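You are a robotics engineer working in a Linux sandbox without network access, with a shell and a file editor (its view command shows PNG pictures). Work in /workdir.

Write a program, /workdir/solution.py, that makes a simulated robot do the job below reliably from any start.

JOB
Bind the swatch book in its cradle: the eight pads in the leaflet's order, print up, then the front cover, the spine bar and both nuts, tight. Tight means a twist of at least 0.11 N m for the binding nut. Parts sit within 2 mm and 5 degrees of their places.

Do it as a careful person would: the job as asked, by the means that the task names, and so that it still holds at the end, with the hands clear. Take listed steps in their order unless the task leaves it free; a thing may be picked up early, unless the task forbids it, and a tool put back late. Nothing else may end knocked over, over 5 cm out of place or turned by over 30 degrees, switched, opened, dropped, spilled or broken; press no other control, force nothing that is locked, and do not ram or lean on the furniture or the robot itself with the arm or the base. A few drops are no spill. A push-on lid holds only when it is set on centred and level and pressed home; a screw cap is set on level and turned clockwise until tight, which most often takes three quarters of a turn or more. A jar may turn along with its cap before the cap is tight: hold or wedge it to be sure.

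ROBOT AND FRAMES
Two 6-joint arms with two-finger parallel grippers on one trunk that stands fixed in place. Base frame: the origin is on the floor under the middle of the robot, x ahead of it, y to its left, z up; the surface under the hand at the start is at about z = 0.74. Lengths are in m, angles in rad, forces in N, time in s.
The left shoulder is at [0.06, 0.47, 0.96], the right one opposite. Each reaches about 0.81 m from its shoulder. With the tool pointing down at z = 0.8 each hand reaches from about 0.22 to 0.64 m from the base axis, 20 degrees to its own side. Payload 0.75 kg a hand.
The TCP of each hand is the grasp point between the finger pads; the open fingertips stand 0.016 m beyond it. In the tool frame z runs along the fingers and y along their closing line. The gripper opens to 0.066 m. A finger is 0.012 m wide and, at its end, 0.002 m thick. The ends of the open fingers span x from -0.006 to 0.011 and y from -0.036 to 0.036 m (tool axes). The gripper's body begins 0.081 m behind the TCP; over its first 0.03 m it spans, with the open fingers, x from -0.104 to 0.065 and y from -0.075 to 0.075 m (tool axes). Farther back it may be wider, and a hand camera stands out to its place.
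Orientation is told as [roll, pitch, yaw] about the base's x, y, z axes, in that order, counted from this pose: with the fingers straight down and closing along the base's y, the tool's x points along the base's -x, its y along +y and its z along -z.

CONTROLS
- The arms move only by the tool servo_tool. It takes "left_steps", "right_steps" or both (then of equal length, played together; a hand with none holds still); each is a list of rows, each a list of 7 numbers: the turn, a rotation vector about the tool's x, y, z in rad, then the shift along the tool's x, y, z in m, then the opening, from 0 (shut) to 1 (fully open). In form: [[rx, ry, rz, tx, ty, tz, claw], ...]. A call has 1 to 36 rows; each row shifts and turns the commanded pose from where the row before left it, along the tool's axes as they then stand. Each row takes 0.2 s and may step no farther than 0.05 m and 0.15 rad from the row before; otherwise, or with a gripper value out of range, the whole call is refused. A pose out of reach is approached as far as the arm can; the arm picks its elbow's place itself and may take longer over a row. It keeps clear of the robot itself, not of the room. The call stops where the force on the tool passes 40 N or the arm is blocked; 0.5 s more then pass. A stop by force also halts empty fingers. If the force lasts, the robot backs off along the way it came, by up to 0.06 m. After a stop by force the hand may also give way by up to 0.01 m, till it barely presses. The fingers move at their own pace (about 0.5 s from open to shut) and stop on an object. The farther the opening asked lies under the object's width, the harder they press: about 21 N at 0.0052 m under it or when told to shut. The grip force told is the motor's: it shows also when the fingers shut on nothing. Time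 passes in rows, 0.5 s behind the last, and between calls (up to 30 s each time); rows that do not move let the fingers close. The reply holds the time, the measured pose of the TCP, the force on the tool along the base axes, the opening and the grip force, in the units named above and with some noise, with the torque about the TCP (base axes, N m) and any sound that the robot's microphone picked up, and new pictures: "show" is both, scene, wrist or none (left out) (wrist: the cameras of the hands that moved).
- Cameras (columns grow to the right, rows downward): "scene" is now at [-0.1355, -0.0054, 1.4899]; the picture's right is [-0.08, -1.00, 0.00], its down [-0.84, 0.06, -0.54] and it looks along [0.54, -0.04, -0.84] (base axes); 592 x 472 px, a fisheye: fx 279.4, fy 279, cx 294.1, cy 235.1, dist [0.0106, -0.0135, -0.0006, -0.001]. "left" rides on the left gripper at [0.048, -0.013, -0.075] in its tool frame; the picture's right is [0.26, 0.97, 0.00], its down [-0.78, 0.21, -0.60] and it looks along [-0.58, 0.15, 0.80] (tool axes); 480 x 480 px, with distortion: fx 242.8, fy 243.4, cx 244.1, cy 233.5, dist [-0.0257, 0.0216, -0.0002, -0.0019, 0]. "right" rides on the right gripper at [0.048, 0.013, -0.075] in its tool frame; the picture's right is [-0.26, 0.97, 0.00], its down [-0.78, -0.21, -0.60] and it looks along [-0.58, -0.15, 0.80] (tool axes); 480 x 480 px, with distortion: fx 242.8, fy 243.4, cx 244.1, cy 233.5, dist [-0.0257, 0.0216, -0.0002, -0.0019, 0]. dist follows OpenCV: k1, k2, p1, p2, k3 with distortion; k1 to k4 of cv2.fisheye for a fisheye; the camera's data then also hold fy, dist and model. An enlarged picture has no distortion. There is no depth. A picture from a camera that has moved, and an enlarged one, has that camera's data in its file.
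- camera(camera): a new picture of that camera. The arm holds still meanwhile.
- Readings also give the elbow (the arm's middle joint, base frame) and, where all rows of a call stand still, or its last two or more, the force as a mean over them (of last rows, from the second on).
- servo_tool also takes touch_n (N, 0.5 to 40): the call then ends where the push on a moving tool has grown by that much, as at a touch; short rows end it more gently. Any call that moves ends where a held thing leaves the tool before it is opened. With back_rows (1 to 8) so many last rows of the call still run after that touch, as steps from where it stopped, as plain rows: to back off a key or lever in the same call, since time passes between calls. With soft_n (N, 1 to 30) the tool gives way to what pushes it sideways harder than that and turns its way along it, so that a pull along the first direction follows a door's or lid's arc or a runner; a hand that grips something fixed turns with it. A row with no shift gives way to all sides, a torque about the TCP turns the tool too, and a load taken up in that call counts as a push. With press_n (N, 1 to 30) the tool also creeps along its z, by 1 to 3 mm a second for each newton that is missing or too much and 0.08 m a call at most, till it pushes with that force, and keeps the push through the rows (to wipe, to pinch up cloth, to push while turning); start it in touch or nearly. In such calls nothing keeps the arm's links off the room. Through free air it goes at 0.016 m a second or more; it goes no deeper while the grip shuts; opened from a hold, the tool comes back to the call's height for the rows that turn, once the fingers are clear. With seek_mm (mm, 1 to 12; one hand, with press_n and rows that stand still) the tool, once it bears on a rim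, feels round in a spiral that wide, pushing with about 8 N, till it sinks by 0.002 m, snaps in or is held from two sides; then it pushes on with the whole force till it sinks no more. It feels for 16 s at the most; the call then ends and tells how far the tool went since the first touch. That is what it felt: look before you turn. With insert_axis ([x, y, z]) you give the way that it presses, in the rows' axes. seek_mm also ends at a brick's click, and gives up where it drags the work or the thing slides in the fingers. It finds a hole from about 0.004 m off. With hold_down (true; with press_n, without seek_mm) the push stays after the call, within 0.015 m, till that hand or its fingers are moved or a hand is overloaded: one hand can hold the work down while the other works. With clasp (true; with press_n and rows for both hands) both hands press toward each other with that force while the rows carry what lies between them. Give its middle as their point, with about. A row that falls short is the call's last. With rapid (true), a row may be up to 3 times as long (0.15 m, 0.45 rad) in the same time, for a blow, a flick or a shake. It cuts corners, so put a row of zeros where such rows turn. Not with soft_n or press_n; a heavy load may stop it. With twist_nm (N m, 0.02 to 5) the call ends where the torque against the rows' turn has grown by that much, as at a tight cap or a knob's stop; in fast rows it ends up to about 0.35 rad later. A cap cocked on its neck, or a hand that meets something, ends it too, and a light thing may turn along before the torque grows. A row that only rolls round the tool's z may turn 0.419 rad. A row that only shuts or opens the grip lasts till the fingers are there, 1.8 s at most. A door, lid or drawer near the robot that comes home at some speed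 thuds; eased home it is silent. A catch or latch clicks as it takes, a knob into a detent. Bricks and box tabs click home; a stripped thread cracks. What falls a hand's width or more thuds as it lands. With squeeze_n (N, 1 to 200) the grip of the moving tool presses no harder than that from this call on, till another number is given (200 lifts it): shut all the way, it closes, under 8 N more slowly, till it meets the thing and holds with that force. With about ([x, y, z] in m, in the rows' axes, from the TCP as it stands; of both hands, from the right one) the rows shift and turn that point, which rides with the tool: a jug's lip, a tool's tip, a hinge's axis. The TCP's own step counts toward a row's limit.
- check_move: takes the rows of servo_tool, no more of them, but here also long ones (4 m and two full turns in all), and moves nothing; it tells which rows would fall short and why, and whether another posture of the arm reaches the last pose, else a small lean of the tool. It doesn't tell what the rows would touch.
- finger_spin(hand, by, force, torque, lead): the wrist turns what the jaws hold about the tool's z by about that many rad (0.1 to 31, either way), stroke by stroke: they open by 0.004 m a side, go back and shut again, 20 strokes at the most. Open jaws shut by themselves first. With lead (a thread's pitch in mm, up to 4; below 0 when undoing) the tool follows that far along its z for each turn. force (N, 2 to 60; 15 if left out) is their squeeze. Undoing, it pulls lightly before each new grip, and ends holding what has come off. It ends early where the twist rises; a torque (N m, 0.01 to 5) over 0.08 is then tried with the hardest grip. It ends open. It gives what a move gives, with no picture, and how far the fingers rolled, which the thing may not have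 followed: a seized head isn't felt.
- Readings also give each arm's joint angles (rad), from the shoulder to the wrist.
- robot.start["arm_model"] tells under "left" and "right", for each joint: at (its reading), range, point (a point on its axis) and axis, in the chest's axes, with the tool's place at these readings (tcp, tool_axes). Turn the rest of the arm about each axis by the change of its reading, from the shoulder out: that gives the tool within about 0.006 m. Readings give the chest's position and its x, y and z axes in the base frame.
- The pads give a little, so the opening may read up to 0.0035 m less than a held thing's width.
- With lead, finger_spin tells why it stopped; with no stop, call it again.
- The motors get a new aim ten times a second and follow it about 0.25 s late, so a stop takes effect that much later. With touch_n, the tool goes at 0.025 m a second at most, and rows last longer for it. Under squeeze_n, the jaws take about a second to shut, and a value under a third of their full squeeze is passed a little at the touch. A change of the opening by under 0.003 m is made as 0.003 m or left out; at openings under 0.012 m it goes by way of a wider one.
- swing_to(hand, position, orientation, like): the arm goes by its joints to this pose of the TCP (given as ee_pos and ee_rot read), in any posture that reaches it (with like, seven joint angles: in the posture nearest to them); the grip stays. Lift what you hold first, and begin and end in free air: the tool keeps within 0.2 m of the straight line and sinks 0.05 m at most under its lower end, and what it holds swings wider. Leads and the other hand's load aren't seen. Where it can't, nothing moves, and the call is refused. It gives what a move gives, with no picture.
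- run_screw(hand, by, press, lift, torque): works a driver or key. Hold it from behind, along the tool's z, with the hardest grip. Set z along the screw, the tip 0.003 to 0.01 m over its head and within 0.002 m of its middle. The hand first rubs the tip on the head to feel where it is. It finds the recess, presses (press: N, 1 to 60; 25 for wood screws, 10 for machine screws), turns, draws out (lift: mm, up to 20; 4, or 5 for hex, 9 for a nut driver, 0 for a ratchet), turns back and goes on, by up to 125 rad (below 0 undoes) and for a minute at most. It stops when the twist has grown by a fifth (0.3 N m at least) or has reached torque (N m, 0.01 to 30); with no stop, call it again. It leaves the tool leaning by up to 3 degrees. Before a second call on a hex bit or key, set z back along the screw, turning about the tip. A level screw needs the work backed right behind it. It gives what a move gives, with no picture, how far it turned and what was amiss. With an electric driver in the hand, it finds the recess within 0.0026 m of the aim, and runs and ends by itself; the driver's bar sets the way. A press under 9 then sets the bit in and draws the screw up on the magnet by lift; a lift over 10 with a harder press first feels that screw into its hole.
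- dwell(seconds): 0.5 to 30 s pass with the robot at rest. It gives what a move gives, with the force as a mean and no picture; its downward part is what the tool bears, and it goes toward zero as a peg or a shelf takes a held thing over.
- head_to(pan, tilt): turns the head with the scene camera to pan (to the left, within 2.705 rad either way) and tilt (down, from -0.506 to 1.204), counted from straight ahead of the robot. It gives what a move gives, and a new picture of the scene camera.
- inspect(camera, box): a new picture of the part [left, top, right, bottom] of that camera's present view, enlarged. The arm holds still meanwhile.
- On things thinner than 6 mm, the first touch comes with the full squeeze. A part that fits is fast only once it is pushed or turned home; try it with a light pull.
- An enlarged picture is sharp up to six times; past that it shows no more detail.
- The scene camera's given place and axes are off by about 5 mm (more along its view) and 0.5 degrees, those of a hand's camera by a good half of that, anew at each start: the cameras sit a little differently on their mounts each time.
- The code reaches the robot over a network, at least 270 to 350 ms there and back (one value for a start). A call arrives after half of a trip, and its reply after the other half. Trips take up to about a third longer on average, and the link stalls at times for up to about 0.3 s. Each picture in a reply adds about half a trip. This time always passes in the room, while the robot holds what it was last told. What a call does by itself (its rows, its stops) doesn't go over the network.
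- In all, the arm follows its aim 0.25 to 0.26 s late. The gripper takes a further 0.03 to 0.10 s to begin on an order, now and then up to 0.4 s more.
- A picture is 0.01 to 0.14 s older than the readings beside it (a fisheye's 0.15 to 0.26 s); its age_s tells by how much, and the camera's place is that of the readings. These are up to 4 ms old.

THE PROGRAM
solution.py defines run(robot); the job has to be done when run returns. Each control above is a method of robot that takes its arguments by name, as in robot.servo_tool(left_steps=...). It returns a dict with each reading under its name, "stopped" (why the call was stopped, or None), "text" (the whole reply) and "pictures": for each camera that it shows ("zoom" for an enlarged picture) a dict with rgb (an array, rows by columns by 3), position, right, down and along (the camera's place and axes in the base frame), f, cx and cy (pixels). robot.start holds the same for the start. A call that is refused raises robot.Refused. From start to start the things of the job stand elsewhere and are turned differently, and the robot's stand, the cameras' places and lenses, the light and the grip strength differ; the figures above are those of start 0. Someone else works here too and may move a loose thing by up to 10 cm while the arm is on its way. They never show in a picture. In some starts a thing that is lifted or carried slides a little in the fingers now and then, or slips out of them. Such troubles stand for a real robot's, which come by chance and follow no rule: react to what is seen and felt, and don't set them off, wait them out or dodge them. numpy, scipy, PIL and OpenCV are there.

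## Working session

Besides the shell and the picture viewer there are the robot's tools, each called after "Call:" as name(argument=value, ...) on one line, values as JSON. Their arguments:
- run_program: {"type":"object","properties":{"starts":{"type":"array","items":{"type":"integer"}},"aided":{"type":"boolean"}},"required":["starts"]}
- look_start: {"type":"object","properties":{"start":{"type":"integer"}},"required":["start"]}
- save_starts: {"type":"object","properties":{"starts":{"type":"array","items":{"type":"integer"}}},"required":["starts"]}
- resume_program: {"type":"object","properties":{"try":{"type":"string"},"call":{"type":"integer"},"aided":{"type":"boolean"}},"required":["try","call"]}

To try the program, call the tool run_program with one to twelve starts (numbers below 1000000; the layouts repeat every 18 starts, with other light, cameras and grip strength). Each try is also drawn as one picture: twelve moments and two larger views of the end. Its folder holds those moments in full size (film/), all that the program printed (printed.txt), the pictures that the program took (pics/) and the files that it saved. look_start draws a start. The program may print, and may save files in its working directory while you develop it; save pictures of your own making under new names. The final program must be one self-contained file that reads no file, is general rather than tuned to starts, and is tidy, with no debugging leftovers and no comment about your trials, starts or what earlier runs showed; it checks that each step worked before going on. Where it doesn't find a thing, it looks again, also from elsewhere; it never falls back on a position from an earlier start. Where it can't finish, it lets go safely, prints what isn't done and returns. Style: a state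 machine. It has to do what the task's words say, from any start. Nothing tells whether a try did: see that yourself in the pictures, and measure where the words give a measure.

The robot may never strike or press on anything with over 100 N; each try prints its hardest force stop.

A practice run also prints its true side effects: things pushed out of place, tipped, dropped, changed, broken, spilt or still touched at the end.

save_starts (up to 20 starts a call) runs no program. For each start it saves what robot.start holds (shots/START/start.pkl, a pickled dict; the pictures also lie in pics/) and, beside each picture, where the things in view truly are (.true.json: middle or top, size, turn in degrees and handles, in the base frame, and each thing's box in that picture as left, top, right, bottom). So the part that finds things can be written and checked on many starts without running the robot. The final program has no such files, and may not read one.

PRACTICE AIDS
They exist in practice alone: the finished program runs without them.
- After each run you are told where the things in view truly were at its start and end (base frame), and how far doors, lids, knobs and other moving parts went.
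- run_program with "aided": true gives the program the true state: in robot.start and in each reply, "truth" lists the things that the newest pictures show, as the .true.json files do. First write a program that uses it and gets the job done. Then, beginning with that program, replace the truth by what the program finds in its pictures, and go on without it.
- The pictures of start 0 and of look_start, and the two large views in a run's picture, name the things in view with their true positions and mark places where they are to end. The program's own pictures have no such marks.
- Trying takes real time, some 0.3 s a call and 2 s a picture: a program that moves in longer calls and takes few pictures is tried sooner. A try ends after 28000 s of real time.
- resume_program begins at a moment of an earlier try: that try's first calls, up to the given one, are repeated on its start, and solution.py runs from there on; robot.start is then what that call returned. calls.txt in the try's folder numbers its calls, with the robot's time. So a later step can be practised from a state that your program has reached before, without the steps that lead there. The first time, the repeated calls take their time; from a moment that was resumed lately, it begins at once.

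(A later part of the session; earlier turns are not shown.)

Call:
run_program(starts=[54,55,56,57,58,60,62,65,66,69,70,71])

```text
start 54: the program ran to its end; ended at 2123 s after 857 calls; force stops 0; side effects: none; picture: runs/043_start54/film.png
truly, at the start (base frame, m): purple swatch pad middle [0.484, -0.3, 0.76], turned -98.0 degrees; blue swatch pad middle [0.4, 0.081, 0.76], turned -84.0 degrees; green swatch pad middle [0.566, 0.1, 0.76], turned -84.0 degrees; yellow swatch pad middle [0.317, -0.278, 0.76], turned -98.0 degrees; orange swatch pad middle [0.316, 0.071, 0.76], turned -84.0 degrees; red swatch pad middle [0.567, -0.312, 0.76], turned -98.0 degrees; pink swatch pad middle [0.483, 0.09, 0.76], turned -84.0 degrees; white swatch pad middle [0.401, -0.289, 0.76], turned -98.0 degrees; front cover middle [0.322, -0.103, 0.759], turned -90.0 degrees; spine bar middle [0.407, -0.103, 0.759], turned -90.0 degrees; binding nut middle [0.48, -0.482, 0.746], turned -128.0 degrees; binding nut middle [0.44, -0.435, 0.746], turned -95.0 degrees; pad rest middle [0.441, 0.085, 0.749], turned -84.0 degrees; cover rest middle [0.362, -0.103, 0.749], turned -90.0 degrees; pad rest middle [0.442, -0.295, 0.749], turned -98.0 degrees; back cover middle [0.518, -0.11, 0.791], turned -90.0 degrees
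truly, at the end (base frame, m): purple swatch pad middle [0.518, -0.11, 0.767], turned -90.0 degrees; blue swatch pad middle [0.518, -0.11, 0.772], turned -90.0 degrees; green swatch pad middle [0.519, -0.109, 0.777], turned -90.0 degrees; yellow swatch pad middle [0.518, -0.11, 0.782], turned -90.0 degrees; orange swatch pad middle [0.518, -0.109, 0.787], turned -90.0 degrees; red swatch pad middle [0.518, -0.109, 0.792], turned -90.0 degrees; pink swatch pad middle [0.518, -0.109, 0.797], turned -90.0 degrees; white swatch pad middle [0.518, -0.109, 0.802], turned -91.0 degrees; front cover middle [0.518, -0.109, 0.806], turned -90.0 degrees; spine bar middle [0.533, -0.109, 0.809], turned -90.0 degrees; binding nut middle [0.534, -0.06, 0.817], turned 171.0 degrees; binding nut middle [0.534, -0.16, 0.817], turned -177.0 degrees; pad rest middle [0.442, -0.295, 0.749], turned -98.0 degrees; yellow t-shirt middle [0.508, 0.558, 0.753], its own corners (two of the hem, then the upper outer ends) [[0.302, 0.692, 0.742], [0.441, 0.393, 0.744], [0.535, 0.433, 0.741], [0.646, 0.778, 0.742]], the middle of its top edge [0.636, 0.487, 0.742], 58% lying open; cover rest middle [0.362, -0.103, 0.749], turned -90.0 degrees; back cover middle [0.518, -0.11, 0.79], turned -90.0 degrees
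In screw: the nut doesn't get tight
In screw: the nut doesn't get tight
In screw: the nut doesn't get tight
In screw: the nut doesn't get tight
In screw: the nut doesn't get tight
In screw: the nut doesn't get tight
Not done: second nut, first nut again

start 55: the program ran to its end; ended at 1876 s after 712 calls; force stops 0; side effects: none; picture: runs/043_start55/film.png
truly, at the start (base frame, m): purple swatch pad middle [0.478, -0.189, 0.76], turned -93.0 degrees; blue swatch pad middle [0.421, 0.241, 0.76], turned -83.0 degrees; green swatch pad middle [0.587, 0.262, 0.76], turned -83.0 degrees; yellow swatch pad middle [0.31, -0.179, 0.76], turned -93.0 degrees; orange swatch pad middle [0.337, 0.23, 0.76], turned -83.0 degrees; red swatch pad middle [0.562, -0.193, 0.76], turned -93.0 degrees; pink swatch pad middle [0.504, 0.251, 0.76], turned -83.0 degrees; white swatch pad middle [0.394, -0.184, 0.76], turned -93.0 degrees; front cover middle [0.293, -0.008, 0.759], turned -90.0 degrees; spine bar middle [0.378, -0.008, 0.759], turned -90.0 degrees; binding nut middle [0.58, -0.341, 0.746], turned 101.0 degrees; cover rest middle [0.333, -0.008, 0.749], turned -90.0 degrees; pad rest middle [0.462, 0.246, 0.749], turned -83.0 degrees; back cover middle [0.518, 0.04, 0.791], turned -90.0 degrees; pad rest middle [0.436, -0.186, 0.749], turned -93.0 degrees
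truly, at the end (base frame, m): purple swatch pad middle [0.518, 0.04, 0.767], turned -90.0 degrees; blue swatch pad middle [0.518, 0.041, 0.772], turned -90.0 degrees; green swatch pad middle [0.518, 0.041, 0.777], turned -90.0 degrees; yellow swatch pad middle [0.517, 0.041, 0.782], turned -90.0 degrees; orange swatch pad middle [0.518, 0.041, 0.787], turned -90.0 degrees; red swatch pad middle [0.517, 0.04, 0.792], turned -91.0 degrees; pink swatch pad middle [0.517, 0.04, 0.797], turned -90.0 degrees; white swatch pad middle [0.518, 0.04, 0.802], turned -90.0 degrees; front cover middle [0.518, 0.04, 0.806], turned -90.0 degrees; spine bar middle [0.533, 0.04, 0.809], turned -90.0 degrees; binding nut middle [0.448, -0.327, 0.746], turned 112.0 degrees; binding nut middle [0.534, 0.09, 0.817], turned 25.0 degrees; pad rest middle [0.462, 0.246, 0.749], turned -83.0 degrees; pad rest middle [0.436, -0.186, 0.749], turned -93.0 degrees; yellow t-shirt middle [0.508, 0.708, 0.753], its own corners (two of the hem, then the upper outer ends) [[0.302, 0.842, 0.742], [0.441, 0.543, 0.744], [0.535, 0.583, 0.741], [0.646, 0.928, 0.742]], the middle of its top edge [0.636, 0.637, 0.742], 58% lying open
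In pick: the bar has left its place in the fingers
In screw: the nut doesn't get tight
In screw: the nut doesn't get tight
In screw: the nut doesn't get tight
In screw: the nut doesn't get tight
In screw: the nut doesn't get tight
In screw: the nut doesn't get tight
Not done: first nut, second nut, first nut again

start 56: the program ran to its end; ended at 2046 s after 764 calls; force stops 0; side effects: none; picture: runs/043_start56/film.png
truly, at the start (base frame, m): purple swatch pad middle [0.539, -0.192, 0.76], turned -83.0 degrees; blue swatch pad middle [0.46, 0.294, 0.76], turned -85.0 degrees; green swatch pad middle [0.627, 0.307, 0.76], turned -85.0 degrees; yellow swatch pad middle [0.372, -0.212, 0.76], turned -83.0 degrees; orange swatch pad middle [0.376, 0.287, 0.76], turned -85.0 degrees; red swatch pad middle [0.622, -0.183, 0.76], turned -83.0 degrees; pink swatch pad middle [0.543, 0.3, 0.76], turned -85.0 degrees; white swatch pad middle [0.455, -0.202, 0.76], turned -83.0 degrees; front cover middle [0.398, 0.113, 0.759], turned -105.0 degrees; spine bar middle [0.48, 0.091, 0.759], turned -105.0 degrees; binding nut middle [0.483, -0.313, 0.746], turned 104.0 degrees; binding nut middle [0.582, -0.341, 0.746], turned 117.0 degrees; pad rest middle [0.497, -0.197, 0.749], turned -83.0 degrees; cover rest middle [0.437, 0.103, 0.749], turned -105.0 degrees; back cover middle [0.568, 0.04, 0.791], turned -90.0 degrees
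truly, at the end (base frame, m): front cover middle [0.568, 0.041, 0.806], turned -91.0 degrees; spine bar middle [0.584, 0.041, 0.809], turned -91.0 degrees; binding nut middle [0.584, -0.01, 0.817], turned 27.0 degrees; binding nut middle [0.584, 0.09, 0.817], turned 81.0 degrees; pad rest middle [0.502, 0.297, 0.749], turned -85.0 degrees; pad rest middle [0.497, -0.197, 0.749], turned -83.0 degrees; yellow t-shirt middle [0.558, 0.708, 0.753], its own corners (two of the hem, then the upper outer ends) [[0.352, 0.842, 0.742], [0.491, 0.543, 0.744], [0.585, 0.583, 0.741], [0.696, 0.928, 0.742]], the middle of its top edge [0.686, 0.637, 0.742], 58% lying open; cover rest middle [0.437, 0.103, 0.749], turned -105.0 degrees
The book is bound.

start 57: the program ran to its end; ended at 2148 s after 861 calls; force stops 0; side effects: none; picture: runs/043_start57/film.png
truly, at the start (base frame, m): purple swatch pad middle [0.573, -0.142, 0.76], turned -84.0 degrees; blue swatch pad middle [0.506, 0.298, 0.76], turned -67.0 degrees; green swatch pad middle [0.661, 0.362, 0.76], turned -67.0 degrees; yellow swatch pad middle [0.406, -0.161, 0.76], turned -84.0 degrees; orange swatch pad middle [0.429, 0.265, 0.76], turned -67.0 degrees; red swatch pad middle [0.656, -0.133, 0.76], turned -84.0 degrees; pink swatch pad middle [0.584, 0.33, 0.76], turned -67.0 degrees; white swatch pad middle [0.489, -0.152, 0.76], turned -84.0 degrees; front cover middle [0.42, 0.072, 0.759], turned -79.0 degrees; spine bar middle [0.504, 0.088, 0.759], turned -79.0 degrees; binding nut middle [0.534, -0.265, 0.746], turned 121.0 degrees; binding nut middle [0.654, -0.258, 0.746], turned -145.0 degrees; pad rest middle [0.531, -0.147, 0.749], turned -84.0 degrees; cover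 rest middle [0.46, 0.08, 0.749], turned -79.0 degrees; pad rest middle [0.545, 0.314, 0.749], turned -67.0 degrees; back cover middle [0.618, 0.09, 0.791], turned -90.0 degrees
truly, at the end (base frame, m): front cover middle [0.618, 0.09, 0.806], turned -90.0 degrees; spine bar middle [0.634, 0.091, 0.809], turned -91.0 degrees; binding nut middle [0.634, 0.04, 0.817], turned 126.0 degrees; binding nut middle [0.634, 0.14, 0.817], turned -175.0 degrees; pad rest middle [0.545, 0.314, 0.749], turned -67.0 degrees; pad rest middle [0.525, -0.139, 0.749], turned -82.0 degrees; cover rest middle [0.459, 0.079, 0.749], turned -79.0 degrees
The book is bound.

start 58: the program ran to its end; ended at 2462 s after 947 calls; force stops 0; side effects: none; picture: runs/043_start58/film.png
truly, at the start (base frame, m): purple swatch pad middle [0.547, -0.301, 0.76], turned -90.0 degrees; blue swatch pad middle [0.48, 0.133, 0.76], turned -93.0 degrees; green swatch pad middle [0.648, 0.125, 0.76], turned -93.0 degrees; yellow swatch pad middle [0.379, -0.302, 0.76], turned -90.0 degrees; orange swatch pad middle [0.397, 0.137, 0.76], turned -93.0 degrees; red swatch pad middle [0.631, -0.3, 0.76], turned -90.0 degrees; pink swatch pad middle [0.564, 0.129, 0.76], turned -93.0 degrees; white swatch pad middle [0.463, -0.301, 0.76], turned -90.0 degrees; front cover middle [0.362, -0.114, 0.759], turned -80.0 degrees; spine bar middle [0.446, -0.099, 0.759], turned -80.0 degrees; binding nut middle [0.405, -0.411, 0.746], turned 97.0 degrees; binding nut middle [0.548, -0.411, 0.746], turned 74.0 degrees; cover rest middle [0.401, -0.107, 0.749], turned -80.0 degrees; pad rest middle [0.505, -0.301, 0.749], turned -90.0 degrees; pad rest middle [0.522, 0.131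, 0.749], turned -93.0 degrees; back cover middle [0.568, -0.06, 0.791], turned -90.0 degrees
truly, at the end (base frame, m): purple swatch pad middle [0.568, -0.059, 0.767], turned -90.0 degrees; blue swatch pad middle [0.568, -0.06, 0.772], turned -90.0 degrees; green swatch pad middle [0.568, -0.06, 0.777], turned -90.0 degrees; yellow swatch pad middle [0.568, -0.06, 0.782], turned -90.0 degrees; orange swatch pad middle [0.568, -0.06, 0.787], turned -90.0 degrees; red swatch pad middle [0.568, -0.06, 0.792], turned -90.0 degrees; pink swatch pad middle [0.568, -0.06, 0.797], turned -90.0 degrees; white swatch pad middle [0.568, -0.06, 0.802], turned -90.0 degrees; front cover middle [0.568, -0.06, 0.806], turned -89.0 degrees; spine bar middle [0.584, -0.06, 0.809], turned -89.0 degrees; binding nut middle [0.584, -0.109, 0.817], turned 32.0 degrees; binding nut middle [0.584, -0.009, 0.817], turned 32.0 degrees; pad rest middle [0.505, -0.301, 0.749], turned -90.0 degrees; yellow t-shirt middle [0.558, 0.608, 0.753], its own corners (two of the hem, then the upper outer ends) [[0.351, 0.742, 0.742], [0.491, 0.443, 0.744], [0.585, 0.483, 0.741], [0.696, 0.828, 0.742]], the middle of its top edge [0.686, 0.537, 0.742], 58% lying open; cover rest middle [0.401, -0.107, 0.749], turned -80.0 degrees; pad rest middle [0.522, 0.131, 0.749], turned -93.0 degrees
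In screw: the nut doesn't get tight
In screw: the nut doesn't get tight
In screw: the nut doesn't get tight
In screw: the nut doesn't get tight
In screw: the nut doesn't get tight
In screw: the nut doesn't get tight
Not done: second nut, first nut again

start 60: the program ran to its end; ended at 1975 s after 759 calls; force stops 0; side effects: none; picture: runs/043_start60/film.png
truly, at the start (base frame, m): purple swatch pad middle [0.558, -0.328, 0.76], turned -99.0 degrees; blue swatch pad middle [0.47, 0.118, 0.76], turned -62.0 degrees; green swatch pad middle [0.619, 0.196, 0.76], turned -62.0 degrees; yellow swatch pad middle [0.392, -0.301, 0.76], turned -99.0 degrees; orange swatch pad middle [0.396, 0.08, 0.76], turned -62.0 degrees; red swatch pad middle [0.641, -0.341, 0.76], turned -99.0 degrees; pink swatch pad middle [0.545, 0.157, 0.76], turned -62.0 degrees; white swatch pad middle [0.475, -0.315, 0.76], turned -99.0 degrees; front cover middle [0.363, -0.109, 0.759], turned -78.0 degrees; spine bar middle [0.446, -0.091, 0.759], turned -78.0 degrees; binding nut middle [0.491, -0.444, 0.746], turned 60.0 degrees; binding nut middle [0.587, -0.451, 0.746], turned -156.0 degrees; pad rest middle [0.517, -0.321, 0.749], turned -99.0 degrees; cover rest middle [0.402, -0.1, 0.749], turned -78.0 degrees; back cover middle [0.568, -0.11, 0.791], turned -90.0 degrees; pad rest middle [0.508, 0.138, 0.749], turned -62.0 degrees
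truly, at the end (base frame, m): purple swatch pad middle [0.568, -0.11, 0.767], turned -90.0 degrees; blue swatch pad middle [0.568, -0.11, 0.772], turned -90.0 degrees; green swatch pad middle [0.567, -0.11, 0.777], turned -90.0 degrees; yellow swatch pad middle [0.568, -0.11, 0.782], turned -90.0 degrees; orange swatch pad middle [0.568, -0.11, 0.787], turned -90.0 degrees; red swatch pad middle [0.567, -0.11, 0.792], turned -90.0 degrees; pink swatch pad middle [0.567, -0.11, 0.797], turned -90.0 degrees; white swatch pad middle [0.567, -0.11, 0.802], turned -90.0 degrees; front cover middle [0.567, -0.11, 0.806], turned -90.0 degrees; spine bar middle [0.585, -0.11, 0.809], turned -90.0 degrees; binding nut middle [0.584, -0.06, 0.817], turned -10.0 degrees; binding nut middle [0.584, -0.16, 0.817], turned 155.0 degrees; pad rest middle [0.517, -0.321, 0.749], turned -99.0 degrees; yellow t-shirt middle [0.558, 0.558, 0.753], its own corners (two of the hem, then the upper outer ends) [[0.352, 0.692, 0.742], [0.491, 0.393, 0.744], [0.585, 0.433, 0.741], [0.696, 0.778, 0.742]], the middle of its top edge [0.686, 0.487, 0.742], 58% lying open; pad rest middle [0.508, 0.138, 0.749], turned -62.0 degrees; cover rest middle [0.402, -0.1, 0.749], turned -78.0 degrees
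The book is bound.

start 62: the program ran to its end; ended at 2329 s after 980 calls; force stops 0; side effects: none; picture: runs/043_start62/film.png
truly, at the start (base frame, m): purple swatch pad middle [0.509, -0.257, 0.76], turned -99.0 degrees; blue swatch pad middle [0.398, 0.227, 0.76], turned -113.0 degrees; green swatch pad middle [0.552, 0.161, 0.76], turned -113.0 degrees; yellow swatch pad middle [0.343, -0.231, 0.76], turned -99.0 degrees; orange swatch pad middle [0.321, 0.26, 0.76], turned -113.0 degrees; red swatch pad middle [0.592, -0.27, 0.76], turned -99.0 degrees; pink swatch pad middle [0.475, 0.194, 0.76], turned -113.0 degrees; white swatch pad middle [0.426, -0.244, 0.76], turned -99.0 degrees; front cover middle [0.321, -0.045, 0.759], turned -92.0 degrees; spine bar middle [0.406, -0.048, 0.759], turned -92.0 degrees; binding nut middle [0.431, -0.389, 0.746], turned -83.0 degrees; binding nut middle [0.51, -0.371, 0.746], turned 97.0 degrees; pad rest middle [0.467, -0.25, 0.749], turned -99.0 degrees; cover rest middle [0.361, -0.046, 0.749], turned -92.0 degrees; back cover middle [0.518, -0.01, 0.791], turned -90.0 degrees; pad rest middle [0.436, 0.211, 0.749], turned -113.0 degrees
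truly, at the end (base frame, m): blue swatch pad middle [0.518, -0.01, 0.772], turned -91.0 degrees; yellow swatch pad middle [0.518, -0.01, 0.782], turned -90.0 degrees; red swatch pad middle [0.518, -0.01, 0.792], turned -90.0 degrees; pink swatch pad middle [0.518, -0.01, 0.797], turned -90.0 degrees; white swatch pad middle [0.518, -0.01, 0.802], turned -90.0 degrees; front cover middle [0.518, -0.01, 0.806], turned -90.0 degrees; spine bar middle [0.534, -0.01, 0.809], turned -90.0 degrees; binding nut middle [0.534, -0.06, 0.817], turned -144.0 degrees; binding nut middle [0.534, 0.04, 0.817], turned 23.0 degrees; pad rest middle [0.467, -0.25, 0.749], turned -99.0 degrees; yellow t-shirt middle [0.508, 0.658, 0.753], its own corners (two of the hem, then the upper outer ends) [[0.302, 0.792, 0.742], [0.441, 0.493, 0.744], [0.535, 0.533, 0.741], [0.646, 0.878, 0.742]], the middle of its top edge [0.636, 0.587, 0.742], 58% lying open; pad rest middle [0.436, 0.211, 0.749], turned -113.0 degrees
In pick: the right arm met something
In thread: the right arm met something
In set_nut: the nut doesn't go on the post
The book is bound.

start 65: the program ran to its end; ended at 1980 s after 925 calls; force stops 0; side effects: none; picture: runs/043_start65/film.png
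truly, at the start (base frame, m): purple swatch pad middle [0.594, -0.266, 0.76], turned -82.0 degrees; blue swatch pad middle [0.492, 0.187, 0.76], turned -114.0 degrees; green swatch pad middle [0.645, 0.118, 0.76], turned -114.0 degrees; yellow swatch pad middle [0.427, -0.288, 0.76], turned -82.0 degrees; orange swatch pad middle [0.415, 0.221, 0.76], turned -114.0 degrees; red swatch pad middle [0.677, -0.255, 0.76], turned -82.0 degrees; pink swatch pad middle [0.569, 0.153, 0.76], turned -114.0 degrees; white swatch pad middle [0.51, -0.277, 0.76], turned -82.0 degrees; front cover middle [0.437, -0.061, 0.759], turned -111.0 degrees; spine bar middle [0.517, -0.091, 0.759], turned -111.0 degrees; binding nut middle [0.673, -0.383, 0.746], turned -9.0 degrees; cover rest middle [0.475, -0.075, 0.749], turned -111.0 degrees; pad rest middle [0.53, 0.17, 0.749], turned -114.0 degrees; pad rest middle [0.552, -0.272, 0.749], turned -82.0 degrees; back cover middle [0.618, -0.06, 0.791], turned -90.0 degrees
truly, at the end (base frame, m): purple swatch pad middle [0.618, -0.06, 0.767], turned -90.0 degrees; blue swatch pad middle [0.618, -0.06, 0.772], turned -90.0 degrees; green swatch pad middle [0.618, -0.06, 0.777], turned -90.0 degrees; yellow swatch pad middle [0.618, -0.059, 0.782], turned -90.0 degrees; orange swatch pad middle [0.617, -0.061, 0.787], turned -89.0 degrees; red swatch pad middle [0.617, -0.061, 0.792], turned -89.0 degrees; pink swatch pad middle [0.618, -0.06, 0.797], turned -90.0 degrees; white swatch pad middle [0.617, -0.06, 0.802], turned -90.0 degrees; front cover middle [0.617, -0.061, 0.806], turned -90.0 degrees; spine bar middle [0.633, -0.061, 0.809], turned -89.0 degrees; binding nut middle [0.585, -0.452, 0.746], turned 93.0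 degrees; pad rest middle [0.553, -0.268, 0.749], turned -81.0 degrees; yellow t-shirt middle [0.608, 0.608, 0.753], its own corners (two of the hem, then the upper outer ends) [[0.402, 0.742, 0.742], [0.541, 0.443, 0.744], [0.635, 0.483, 0.741], [0.746, 0.828, 0.742]], the middle of its top edge [0.736, 0.537, 0.742], 58% lying open; pad rest middle [0.525, 0.16, 0.749], turned -114.0 degrees
In thread: the right arm met something
In thread: the right arm met something
In set_nut: the nut doesn't go on the post
In set_nut: the book isn't as high as it should be
In set_nut: the book isn't as high as it should be
In set_nut: the book isn't as high as it should be
In set_nut: the book isn't as high as it should be
In set_nut: the book isn't as high as it should be
Not done: first nut, second nut, first nut again

start 66: the program ran to its end; ended at 2541 s after 915 calls; force stops 0; side effects: none; picture: runs/043_start66/film.png
truly, at the start (base frame, m): purple swatch pad middle [0.462, -0.196, 0.76], turned -90.0 degrees; blue swatch pad middle [0.39, 0.221, 0.76], turned -89.0 degrees; green swatch pad middle [0.558, 0.226, 0.76], turned -89.0 degrees; yellow swatch pad middle [0.294, -0.195, 0.76], turned -90.0 degrees; orange swatch pad middle [0.306, 0.219, 0.76], turned -89.0 degrees; red swatch pad middle [0.546, -0.196, 0.76], turned -90.0 degrees; pink swatch pad middle [0.474, 0.224, 0.76], turned -89.0 degrees; white swatch pad middle [0.378, -0.196, 0.76], turned -90.0 degrees; front cover middle [0.319, 0.029, 0.759], turned -90.0 degrees; spine bar middle [0.404, 0.028, 0.759], turned -90.0 degrees; binding nut middle [0.351, -0.332, 0.746], turned 119.0 degrees; binding nut middle [0.413, -0.317, 0.746], turned -145.0 degrees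; pad rest middle [0.42, -0.196, 0.749], turned -90.0 degrees; cover rest middle [0.359, 0.029, 0.749], turned -90.0 degrees; back cover middle [0.518, 0.04, 0.791], turned -90.0 degrees; pad rest middle [0.432, 0.222, 0.749], turned -89.0 degrees
truly, at the end (base frame, m): purple swatch pad middle [0.518, 0.04, 0.767], turned -90.0 degrees; blue swatch pad middle [0.518, 0.039, 0.772], turned -91.0 degrees; green swatch pad middle [0.518, 0.041, 0.777], turned -91.0 degrees; yellow swatch pad middle [0.518, 0.04, 0.782], turned -91.0 degrees; orange swatch pad middle [0.518, 0.04, 0.787], turned -91.0 degrees; red swatch pad middle [0.518, 0.04, 0.792], turned -91.0 degrees; pink swatch pad middle [0.518, 0.039, 0.797], turned -91.0 degrees; white swatch pad middle [0.518, 0.04, 0.802], turned -91.0 degrees; front cover middle [0.518, 0.04, 0.806], turned -91.0 degrees; spine bar middle [0.534, 0.04, 0.809], turned -91.0 degrees; binding nut middle [0.534, 0.089, 0.817], turned 77.0 degrees; pad rest middle [0.432, 0.222, 0.749], turned -89.0 degrees; pad rest middle [0.42, -0.196, 0.749], turned -90.0 degrees; yellow t-shirt middle [0.508, 0.708, 0.753], its own corners (two of the hem, then the upper outer ends) [[0.302, 0.842, 0.742], [0.441, 0.543, 0.744], [0.535, 0.583, 0.741], [0.646, 0.928, 0.742]], the middle of its top edge [0.636, 0.637, 0.742], 58% lying open
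In screw: the nut doesn't get tight
In screw: the nut doesn't get tight
In screw: the nut doesn't get tight
In screw: the nut doesn't get tight
In screw: the nut doesn't get tight
In screw: the nut doesn't get tight
Not done: second nut, first nut again

start 69: the program ran to its end; ended at 2216 s after 872 calls; force stops 0; side effects: none; picture: runs/043_start69/film.png
truly, at the start (base frame, m): purple swatch pad middle [0.594, -0.283, 0.76], turned -99.0 degrees; blue swatch pad middle [0.499, 0.198, 0.76], turned -109.0 degrees; green swatch pad middle [0.658, 0.143, 0.76], turned -109.0 degrees; yellow swatch pad middle [0.428, -0.258, 0.76], turned -99.0 degrees; orange swatch pad middle [0.42, 0.225, 0.76], turned -109.0 degrees; red swatch pad middle [0.677, -0.296, 0.76], turned -99.0 degrees; pink swatch pad middle [0.579, 0.17, 0.76], turned -109.0 degrees; white swatch pad middle [0.511, -0.271, 0.76], turned -99.0 degrees; front cover middle [0.429, -0.084, 0.759], turned -88.0 degrees; spine bar middle [0.514, -0.081, 0.759], turned -88.0 degrees; binding nut middle [0.421, -0.416, 0.746], turned 88.0 degrees; binding nut middle [0.507, -0.435, 0.746], turned 63.0 degrees; cover rest middle [0.469, -0.083, 0.749], turned -88.0 degrees; pad rest middle [0.553, -0.277, 0.749], turned -99.0 degrees; pad rest middle [0.539, 0.184, 0.749], turned -109.0 degrees; back cover middle [0.618, -0.06, 0.791], turned -90.0 degrees
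truly, at the end (base frame, m): pink swatch pad middle [0.618, -0.059, 0.797], turned -90.0 degrees; front cover middle [0.618, -0.059, 0.806], turned -90.0 degrees; spine bar middle [0.635, -0.06, 0.809], turned -90.0 degrees; binding nut middle [0.634, -0.11, 0.817], turned 15.0 degrees; binding nut middle [0.634, -0.01, 0.817], turned -9.0 degrees; pad rest middle [0.553, -0.277, 0.749], turned -99.0 degrees; yellow t-shirt middle [0.608, 0.608, 0.753], its own corners (two of the hem, then the upper outer ends) [[0.402, 0.742, 0.742], [0.541, 0.443, 0.744], [0.635, 0.483, 0.741], [0.746, 0.828, 0.742]], the middle of its top edge [0.736, 0.537, 0.742], 58% lying open; pad rest middle [0.535, 0.175, 0.749], turned -109.0 degrees
The book is bound.

start 70: the program ran to its end; ended at 3177 s after 1628 calls; force stops 0; side effects: none; picture: runs/043_start70/film.png
truly, at the start (base frame, m): purple swatch pad middle [0.554, -0.133, 0.76], turned -93.0 degrees; blue swatch pad middle [0.448, 0.33, 0.76], turned -85.0 degrees; green swatch pad middle [0.615, 0.345, 0.76], turned -85.0 degrees; yellow swatch pad middle [0.386, -0.125, 0.76], turned -93.0 degrees; orange swatch pad middle [0.364, 0.323, 0.76], turned -85.0 degrees; red swatch pad middle [0.637, -0.137, 0.76], turned -93.0 degrees; pink swatch pad middle [0.532, 0.337, 0.76], turned -85.0 degrees; white swatch pad middle [0.47, -0.129, 0.76], turned -93.0 degrees; front cover middle [0.397, 0.055, 0.759], turned -57.0 degrees; spine bar middle [0.468, 0.101, 0.759], turned -57.0 degrees; binding nut middle [0.446, -0.282, 0.746], turned -138.0 degrees; binding nut middle [0.644, -0.261, 0.746], turned 53.0 degrees; cover rest middle [0.43, 0.077, 0.749], turned -57.0 degrees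; pad rest middle [0.49, 0.334, 0.749], turned -85.0 degrees; back cover middle [0.568, 0.09, 0.791], turned -90.0 degrees; pad rest middle [0.512, -0.131, 0.749], turned -93.0 degrees
truly, at the end (base frame, m): purple swatch pad middle [0.568, 0.091, 0.767], turned -90.0 degrees; blue swatch pad middle [0.568, 0.091, 0.772], turned -90.0 degrees; green swatch pad middle [0.568, 0.091, 0.777], turned -90.0 degrees; yellow swatch pad middle [0.568, 0.091, 0.782], turned -90.0 degrees; orange swatch pad middle [0.568, 0.091, 0.787], turned -90.0 degrees; red swatch pad middle [0.568, 0.09, 0.792], turned -90.0 degrees; pink swatch pad middle [0.568, 0.09, 0.797], turned -90.0 degrees; white swatch pad middle [0.568, 0.091, 0.802], turned -90.0 degrees; front cover middle [0.568, 0.09, 0.806], turned -90.0 degrees; spine bar middle [0.584, 0.091, 0.809], turned -90.0 degrees; binding nut middle [0.451, -0.268, 0.746], turned -132.0 degrees; binding nut middle [0.584, 0.14, 0.817], turned 32.0 degrees; pad rest middle [0.49, 0.334, 0.749], turned -85.0 degrees; pad rest middle [0.512, -0.131, 0.749], turned -93.0 degrees; yellow t-shirt middle [0.558, 0.758, 0.753], its own corners (two of the hem, then the upper outer ends) [[0.351, 0.892, 0.742], [0.491, 0.593, 0.744], [0.585, 0.633, 0.741], [0.696, 0.978, 0.742]], the middle of its top edge [0.686, 0.687, 0.742], 58% lying open; cover rest middle [0.43, 0.077, 0.749], turned -57.0 degrees
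In pick: the first nut isn't where it was
In set_nut: the nut doesn't go on the post
In set_nut: the nut doesn't go on the post
In set_nut: the nut doesn't go on the post
In set_nut: the nut doesn't go on the post
In set_nut: the nut doesn't go on the post
In set_nut: the nut doesn't go on the post
Not done: second nut, first nut again

start 71: the program ran to its end; ended at 1984 s after 693 calls; force stops 0; side effects: none; picture: runs/043_start71/film.png
truly, at the start (base frame, m): purple swatch pad middle [0.467, -0.232, 0.76], turned -84.0 degrees; blue swatch pad middle [0.408, 0.186, 0.76], turned -82.0 degrees; green swatch pad middle [0.575, 0.21, 0.76], turned -82.0 degrees; yellow swatch pad middle [0.3, -0.249, 0.76], turned -84.0 degrees; orange swatch pad middle [0.325, 0.174, 0.76], turned -82.0 degrees; red swatch pad middle [0.551, -0.224, 0.76], turned -84.0 degrees; pink swatch pad middle [0.492, 0.198, 0.76], turned -82.0 degrees; white swatch pad middle [0.383, -0.24, 0.76], turned -84.0 degrees; front cover middle [0.347, -0.037, 0.759], turned -75.0 degrees; spine bar middle [0.429, -0.015, 0.759], turned -75.0 degrees; binding nut middle [0.442, -0.365, 0.746], turned 67.0 degrees; binding nut middle [0.51, -0.39, 0.746], turned 92.0 degrees; pad rest middle [0.425, -0.236, 0.749], turned -84.0 degrees; cover rest middle [0.385, -0.027, 0.749], turned -75.0 degrees; pad rest middle [0.45, 0.192, 0.749], turned -82.0 degrees; back cover middle [0.518, -0.01, 0.791], turned -90.0 degrees
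truly, at the end (base frame, m): purple swatch pad middle [0.518, -0.01, 0.767], turned -90.0 degrees; blue swatch pad middle [0.517, -0.01, 0.772], turned -90.0 degrees; green swatch pad middle [0.518, -0.01, 0.777], turned -90.0 degrees; yellow swatch pad middle [0.518, -0.01, 0.782], turned -90.0 degrees; orange swatch pad middle [0.518, -0.01, 0.787], turned -90.0 degrees; red swatch pad middle [0.518, -0.01, 0.792], turned -91.0 degrees; pink swatch pad middle [0.518, -0.01, 0.797], turned -91.0 degrees; white swatch pad middle [0.518, -0.01, 0.802], turned -91.0 degrees; front cover middle [0.518, -0.009, 0.806], turned -91.0 degrees; spine bar middle [0.533, -0.01, 0.809], turned -90.0 degrees; binding nut middle [0.442, -0.365, 0.746], turned 67.0 degrees; binding nut middle [0.534, 0.04, 0.817], turned 3.0 degrees; pad rest middle [0.425, -0.236, 0.749], turned -84.0 degrees; yellow t-shirt middle [0.508, 0.658, 0.753], its own corners (two of the hem, then the upper outer ends) [[0.302, 0.792, 0.742], [0.441, 0.493, 0.744], [0.535, 0.533, 0.741], [0.646, 0.878, 0.742]], the middle of its top edge [0.636, 0.587, 0.742], 58% lying open; pad rest middle [0.45, 0.192, 0.749], turned -82.0 degrees
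In pick: the first nut isn't where it was
In screw: the nut doesn't get tight
In screw: the nut doesn't get tight
In screw: the nut doesn't get tight
In screw: the nut doesn't get tight
In screw: the nut doesn't get tight
Not done: first nut, second nut, first nut again
```

```bash
cd /workdir; for d in runs/043_*; do echo == $d; grep -E "touch|TRIAL|TROUBLE|STOPPED|SOUND|stroke plan|nut plan" $d/log.txt | cut -c1-130; done
```

```text
== runs/043_start54
 365 nut plan 0.0004083 right True [33. 70. 70.]
 385 touch -0.6688
 401 TRIAL right 2.581 [-0.05 -0.46 -3.74]
 405 stroke plan right 1.415 [33. 94. 46.]
 518 nut plan 0.0004083 right True [33. 70. 70.]
 537 touch -0.06454
 554 TRIAL right 3.206 [-0.18 -1.04 -3.86]
 558 stroke plan right 0.0004083 [ 33. 104.  56.]
 753 TROUBLE the nut doesn't get tight
 760 stroke plan right 0.0004083 [ 33. 104.  56.]
 773 TROUBLE the nut doesn't get tight
 780 stroke plan right 0.0004083 [ 33. 104.  56.]
 793 TROUBLE the nut doesn't get tight
 800 stroke plan right 0.0004083 [ 33. 104.  56.]
 813 TROUBLE the nut doesn't get tight
 820 stroke plan right 0.0004083 [ 33. 104.  56.]
 833 TROUBLE the nut doesn't get tight
 840 stroke plan right 0.0004083 [ 33. 104.  56.]
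 853 TROUBLE the nut doesn't get tight
== runs/043_start55
 328 TROUBLE the bar has left its place in the fingers
 330 STOPPED servo_tool stopped in row 1 (left hand): the held thing left the tool; the commanded pose is now the measured one
 366 nut plan 8.789 right True [45. 70. 60.]
 388 touch -0.1398
 406 TRIAL right 3.09 [ 0.36 -0.92 -3.64]
 410 stroke plan left 0.06661 [ 33. -46. -94.]
 608 TROUBLE the nut doesn't get tight
 615 stroke plan left 0.06661 [ 33. -46. -94.]
 628 TROUBLE the nut doesn't get tight
 635 stroke plan left 0.06661 [ 33. -46. -94.]
 648 TROUBLE the nut doesn't get tight
 655 stroke plan left 0.06661 [ 33. -46. -94.]
 668 TROUBLE the nut doesn't get tight
 675 stroke plan left 0.06661 [ 33. -46. -94.]
 688 TROUBLE the nut doesn't get tight
 695 stroke plan left 0.06661 [ 33. -46. -94.]
 708 TROUBLE the nut doesn't get tight
== runs/043_start56
 369 nut plan 12.18 right False [38. 70. 70.]
 389 nut plan 0.04538 left True [ 33. -80. -65.]
 410 touch -2.306
 427 TRIAL left 2.995 [-0.69  0.16 -4.44]
 431 stroke plan left 3.609 [ 40. -42. -90.]
 544 nut plan 1.519 right True [42. 70. 50.]
 569 touch -0.9473
 584 TRIAL right 3.24 [-0.57 -0.8  -4.43]
 588 stroke plan right 13.45 [50. 78. 46.]
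 745 stroke plan left 3.886 [ 40. -42. -82.]
== runs/043_start57
 421 nut plan 12.05 right False [33. 60. 70.]
 435 nut plan 0.164 left True [ 33. -80. -50.]
 455 touch -0.8646
 471 TRIAL left 2.934 [ 1.05  0.41 -2.78]
 475 stroke plan left 4.42 [ 40. -36. -76.]
 608 nut plan 12 right False [33. 70. 70.]
 629 nut plan 1.966 left True [ 45. -80. -45.]
 650 touch 0.8363
 668 TRIAL left 3.932 [-0.46  1.26 -2.26]
 672 stroke plan left 15.49 [ 50.  -0. -32.]
 842 stroke plan left 4.586 [ 40. -36. -76.]
== runs/043_start58
 400 nut plan 1.28 right True [42. 70. 50.]
 421 touch -1.574
 436 TRIAL right 3.319 [-0.71 -0.48 -5.31]
 440 stroke plan right 12.84 [46. 36.  4.]
 604 nut plan 0.007353 right True [33. 70. 65.]
 629 touch -1.936
 644 TRIAL right 3.558 [-0.35 -0.36 -6.15]
 648 stroke plan right 1.673 [40. 88. 40.]
 843 TROUBLE the nut doesn't get tight
 850 stroke plan right 1.673 [40. 88. 40.]
 863 TROUBLE the nut doesn't get tight
 870 stroke plan right 1.673 [40. 88. 40.]
 883 TROUBLE the nut doesn't get tight
 890 stroke plan right 1.673 [40. 88. 40.]
 903 TROUBLE the nut doesn't get tight
 910 stroke plan right 1.673 [40. 88. 40.]
 923 TROUBLE the nut doesn't get tight
 930 stroke plan right 1.673 [40. 88. 40.]
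 943 TROUBLE the nut doesn't get tight
== runs/043_start60
 391 nut plan 0.2018 right True [38. 70. 60.]
 410 touch -1.74
 426 TRIAL right -0.7194 [-0.   -0.11 -1.3 ]
 451 TRIAL right 3.102 [-0.12 -0.38 -4.78]
 455 stroke plan right 6.221 [40. 32. -8.]
 583 nut plan 0.0004083 right True [33. 70. 70.]
 605 touch -1.488
 621 TRIAL right 3.325 [-0.75  0.05 -5.41]
 625 stroke plan right 0.1125 [33. 86. 38.]
 738 stroke plan right 6.503 [40. 32. -8.]
== runs/043_start62
  62 STOPPED servo_tool stopped in row 6 (right hand): the held thing left the tool; the commanded pose is now the measured one
  62 TROUBLE the right arm met something
 403 STOPPED servo_tool stopped in row 6 (right hand): the held thing left the tool; the commanded pose is now the measured one
 403 TROUBLE the right arm met something
 446 nut plan 1.042 right True [42. 70. 60.]
 466 touch -0.2155
 481 TRIAL right 0.2167 [ 1.14 -0.03 -1.1 ]
 509 TRIAL right -3.389 [1.58 0.81 1.63]
 533 TRIAL right 0.6166 [ 1.92 -0.01 -2.26]
 557 TRIAL right 0.7464 [-0.64 -0.2  -2.37]
 586 TRIAL right 0.889 [-0.02 -0.31 -2.24]
 611 TRIAL right 0.7277 [ 0.14 -0.79 -2.24]
 621 TROUBLE the nut doesn't go on the post
 636 nut plan 1.06 right True [42. 70. 60.]
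 656 touch -2.612
 682 TRIAL right 2.708 [ 0.64  0.63 -5.23]
 686 stroke plan left 2.039 [ 40. -48. -96.]
 804 nut plan 0.0004083 right True [33. 70. 70.]
 825 touch -1.429
 840 TRIAL right 3.125 [ 0.11  0.05 -4.5 ]
 844 stroke plan right 1.594 [33. 98. 50.]
 961 stroke plan left 2.036 [ 40. -48. -96.]
== runs/043_start65
 404 STOPPED servo_tool stopped in row 9 (right hand): the held thing left the tool; the commanded pose is now the measured one
 404 TROUBLE the right arm met something
 450 STOPPED servo_tool stopped in row 7 (right hand): the held thing left the tool; the commanded pose is now the measured one
 450 TROUBLE the right arm met something
 507 nut plan 7.686 right True [45. 60. 30.]
 536 touch -4.911
 553 TRIAL right -0.1699 [ 0.35  0.15 -5.86]
 579 TRIAL right -0.4228 [ 0.34  0.71 -6.36]
 606 TRIAL right -0.6036 [ 1.82  0.69 -6.69]
 629 TRIAL right -0.4224 [-0.2   0.26 -7.14]
 655 TRIAL right -0.6554 [-0.26  0.95 -7.42]
 676 TRIAL right -3.02 [ 1.49  0.11 -5.45]
 687 TROUBLE the nut doesn't go on the post
 705 nut plan 7.187 right True [45. 70. 45.]
 728 touch -8.564
 730 TROUBLE the book isn't as high as it should be
 749 nut plan 7.198 right True [45. 70. 45.]
 771 touch -6.776
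 773 TROUBLE the book isn't as high as it should be
 792 nut plan 7.18 right True [45. 70. 45.]
 817 touch -7.223
 819 TROUBLE the book isn't as high as it should be
 837 nut plan 7.208 right True [45. 60. 45.]
 862 touch -6.905
 864 TROUBLE the book isn't as high as it should be
 883 nut plan 7.196 right True [45. 70. 45.]
 907 touch -7.105
 909 TROUBLE the book isn't as high as it should be
== runs/043_start66
 357 nut plan 8.717 right True [45. 70. 45.]
 379 touch -1.343
 396 TRIAL right 2.672 [-0.67 -0.27 -4.63]
 400 stroke plan left 0.3682 [ 33. -46. -94.]
 518 nut plan 0.09181 right True [33. 70. 55.]
 538 touch -0.9023
 553 TRIAL right 3.596 [-0.18 -0.14 -4.09]
 557 stroke plan right 4.723 [40. 40.  0.]
 789 TROUBLE the nut doesn't get tight
 798 stroke plan right 4.723 [40. 40.  0.]
 813 TROUBLE the nut doesn't get tight
 822 stroke plan right 4.723 [40. 40.  0.]
 837 TROUBLE the nut doesn't get tight
 846 stroke plan right 4.723 [40. 40.  0.]
 861 TROUBLE the nut doesn't get tight
 870 stroke plan right 4.723 [40. 40.  0.]
 885 TROUBLE the nut doesn't get tight
 894 stroke plan right 4.723 [40. 40.  0.]
 909 TROUBLE the nut doesn't get tight
== runs/043_start69
 423 nut plan 9.838 right True [45. 70. 45.]
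 444 touch -0.5561
 463 TRIAL right 2.39 [-0.13  0.05 -2.85]
 468 TRIAL again 2.583
 471 stroke plan right 26.65 [54. 34. 12.]
 693 nut plan 0.4961 right True [38. 70. 40.]
 713 touch 0.04483
 728 TRIAL right 3.433 [-0.44 -0.29 -2.63]
 732 stroke plan right 8.052 [46. 76. 36.]
 851 stroke plan right 27 [54. 34. 12.]
== runs/043_start70
 398 nut plan 12.01 right False [33. 65. 75.]
 400 TROUBLE the first nut isn't where it was
 407 nut plan 12.01 right False [33. 70. 75.]
 424 nut plan 0.06291 left True [ 33. -85. -70.]
 444 touch 0.5999
 461 TRIAL left 2.757 [-0.14  0.18 -2.91]
 465 stroke plan left 0.4376 [ 33. -40. -88.]
 578 nut plan 7.144 right True [45. 70. 35.]
 600 touch 0.01367
 616 TRIAL right -0.1606 [0.54 0.24 3.65]
 640 TRIAL right -0.2384 [ 0.45 -0.01  4.88]
 663 TRIAL right -0.1495 [1.23 0.55 4.64]
 686 TRIAL right -0.0656 [-0.46 -1.63  4.88]
 710 TRIAL right 0.2473 [-0.26  1.01  3.9 ]
 737 TRIAL right 0.1461 [ 1.85 -0.9   4.78]
 749 TROUBLE the nut doesn't go on the post
 766 nut plan 7.143 right True [45. 70. 35.]
 787 touch 4.946
 800 TRIAL right -0.3356 [ 0.31 -0.12  5.66]
 825 TRIAL right 0.1011 [0.58 0.46 5.52]
 848 TRIAL right -0.1885 [1.42 0.9  5.27]
 874 TRIAL right -0.2719 [-0.07 -1.12  5.59]
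 901 TRIAL right 0.06537 [0.86 1.58 4.41]
 925 TRIAL right -0.206 [ 0.93 -0.94  5.21]
 936 TROUBLE the nut doesn't go on the post
 952 nut plan 7.233 right True [45. 70. 35.]
 973 touch 4.626
 988 TRIAL right -0.3511 [1.01 0.15 5.43]
1017 TRIAL right -0.2275 [-0.4  -0.25  5.26]
1040 TRIAL right -0.02917 [-0.8   0.38  4.48]
1064 TRIAL right 0.1003 [ 0.16 -0.14  4.84]
1074 TROUBLE the nut doesn't go on the post
1089 nut plan 7.179 right True [45. 70. 35.]
1111 touch 5.197
1127 TRIAL right -0.3573 [ 0.55 -0.84  5.73]
1149 TRIAL right -0.2468 [ 0.28 -0.41  6.12]
1173 TRIAL right -0.137 [ 2.21 -0.5   5.33]
1195 TRIAL right -0.05717 [-0.1   0.15  5.7 ]
1222 TRIAL right 0.225 [-0.05  0.61  4.28]
1247 TRIAL right 0.07317 [ 1.31 -0.41  4.86]
1259 TROUBLE the nut doesn't go on the post
1274 nut plan 7.156 right True [45. 70. 35.]
1296 touch 4.864
1310 TRIAL right -0.2068 [-0.52  0.35  5.48]
1335 TRIAL right -0.03029 [1.04 0.01 5.47]
1360 TRIAL right -0.1283 [1.1  0.92 5.06]
1385 TRIAL right 0.192 [-0.25 -1.9   4.9 ]
1408 TRIAL right 0.1782 [0.8  0.29 4.03]
1430 TRIAL right 0.1907 [ 0.51 -2.67  4.78]
1440 TROUBLE the nut doesn't go on the post
1456 nut plan 7.195 right True [45. 70. 35.]
1476 touch 4.709
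1491 TRIAL right -0.6713 [ 0.53 -1.01  5.88]
1513 TRIAL right -0.271 [1.28 0.11 5.61]
1535 TRIAL right -0.1804 [-0.56  0.76  5.12]
1556 TRIAL right -0.1631 [0.17 0.27 5.02]
1579 TRIAL right 0.02392 [-0.82  0.16  4.33]
1604 TRIAL right 0.1438 [ 0.61 -0.96  4.79]
1616 TROUBLE the nut doesn't go on the post
== runs/043_start71
 347 nut plan 1.101 right True [42. 70. 55.]
 349 TROUBLE the first nut isn't where it was
 356 nut plan 1.102 right True [42. 70. 55.]
 375 touch -1.996
 389 TRIAL right 3.397 [-0.71 -0.54 -5.15]
 393 stroke plan left 2.33 [ 40.  10. -38.]
 591 TROUBLE the nut doesn't get tight
 600 stroke plan left 2.33 [ 40.  10. -38.]
 615 TROUBLE the nut doesn't get tight
 624 stroke plan left 2.33 [ 40.  10. -38.]
 639 TROUBLE the nut doesn't get tight
 648 stroke plan left 2.33 [ 40.  10. -38.]
 663 TROUBLE the nut doesn't get tight
 672 stroke plan left 2.33 [ 40.  10. -38.]
 687 TROUBLE the nut doesn't get tight
```

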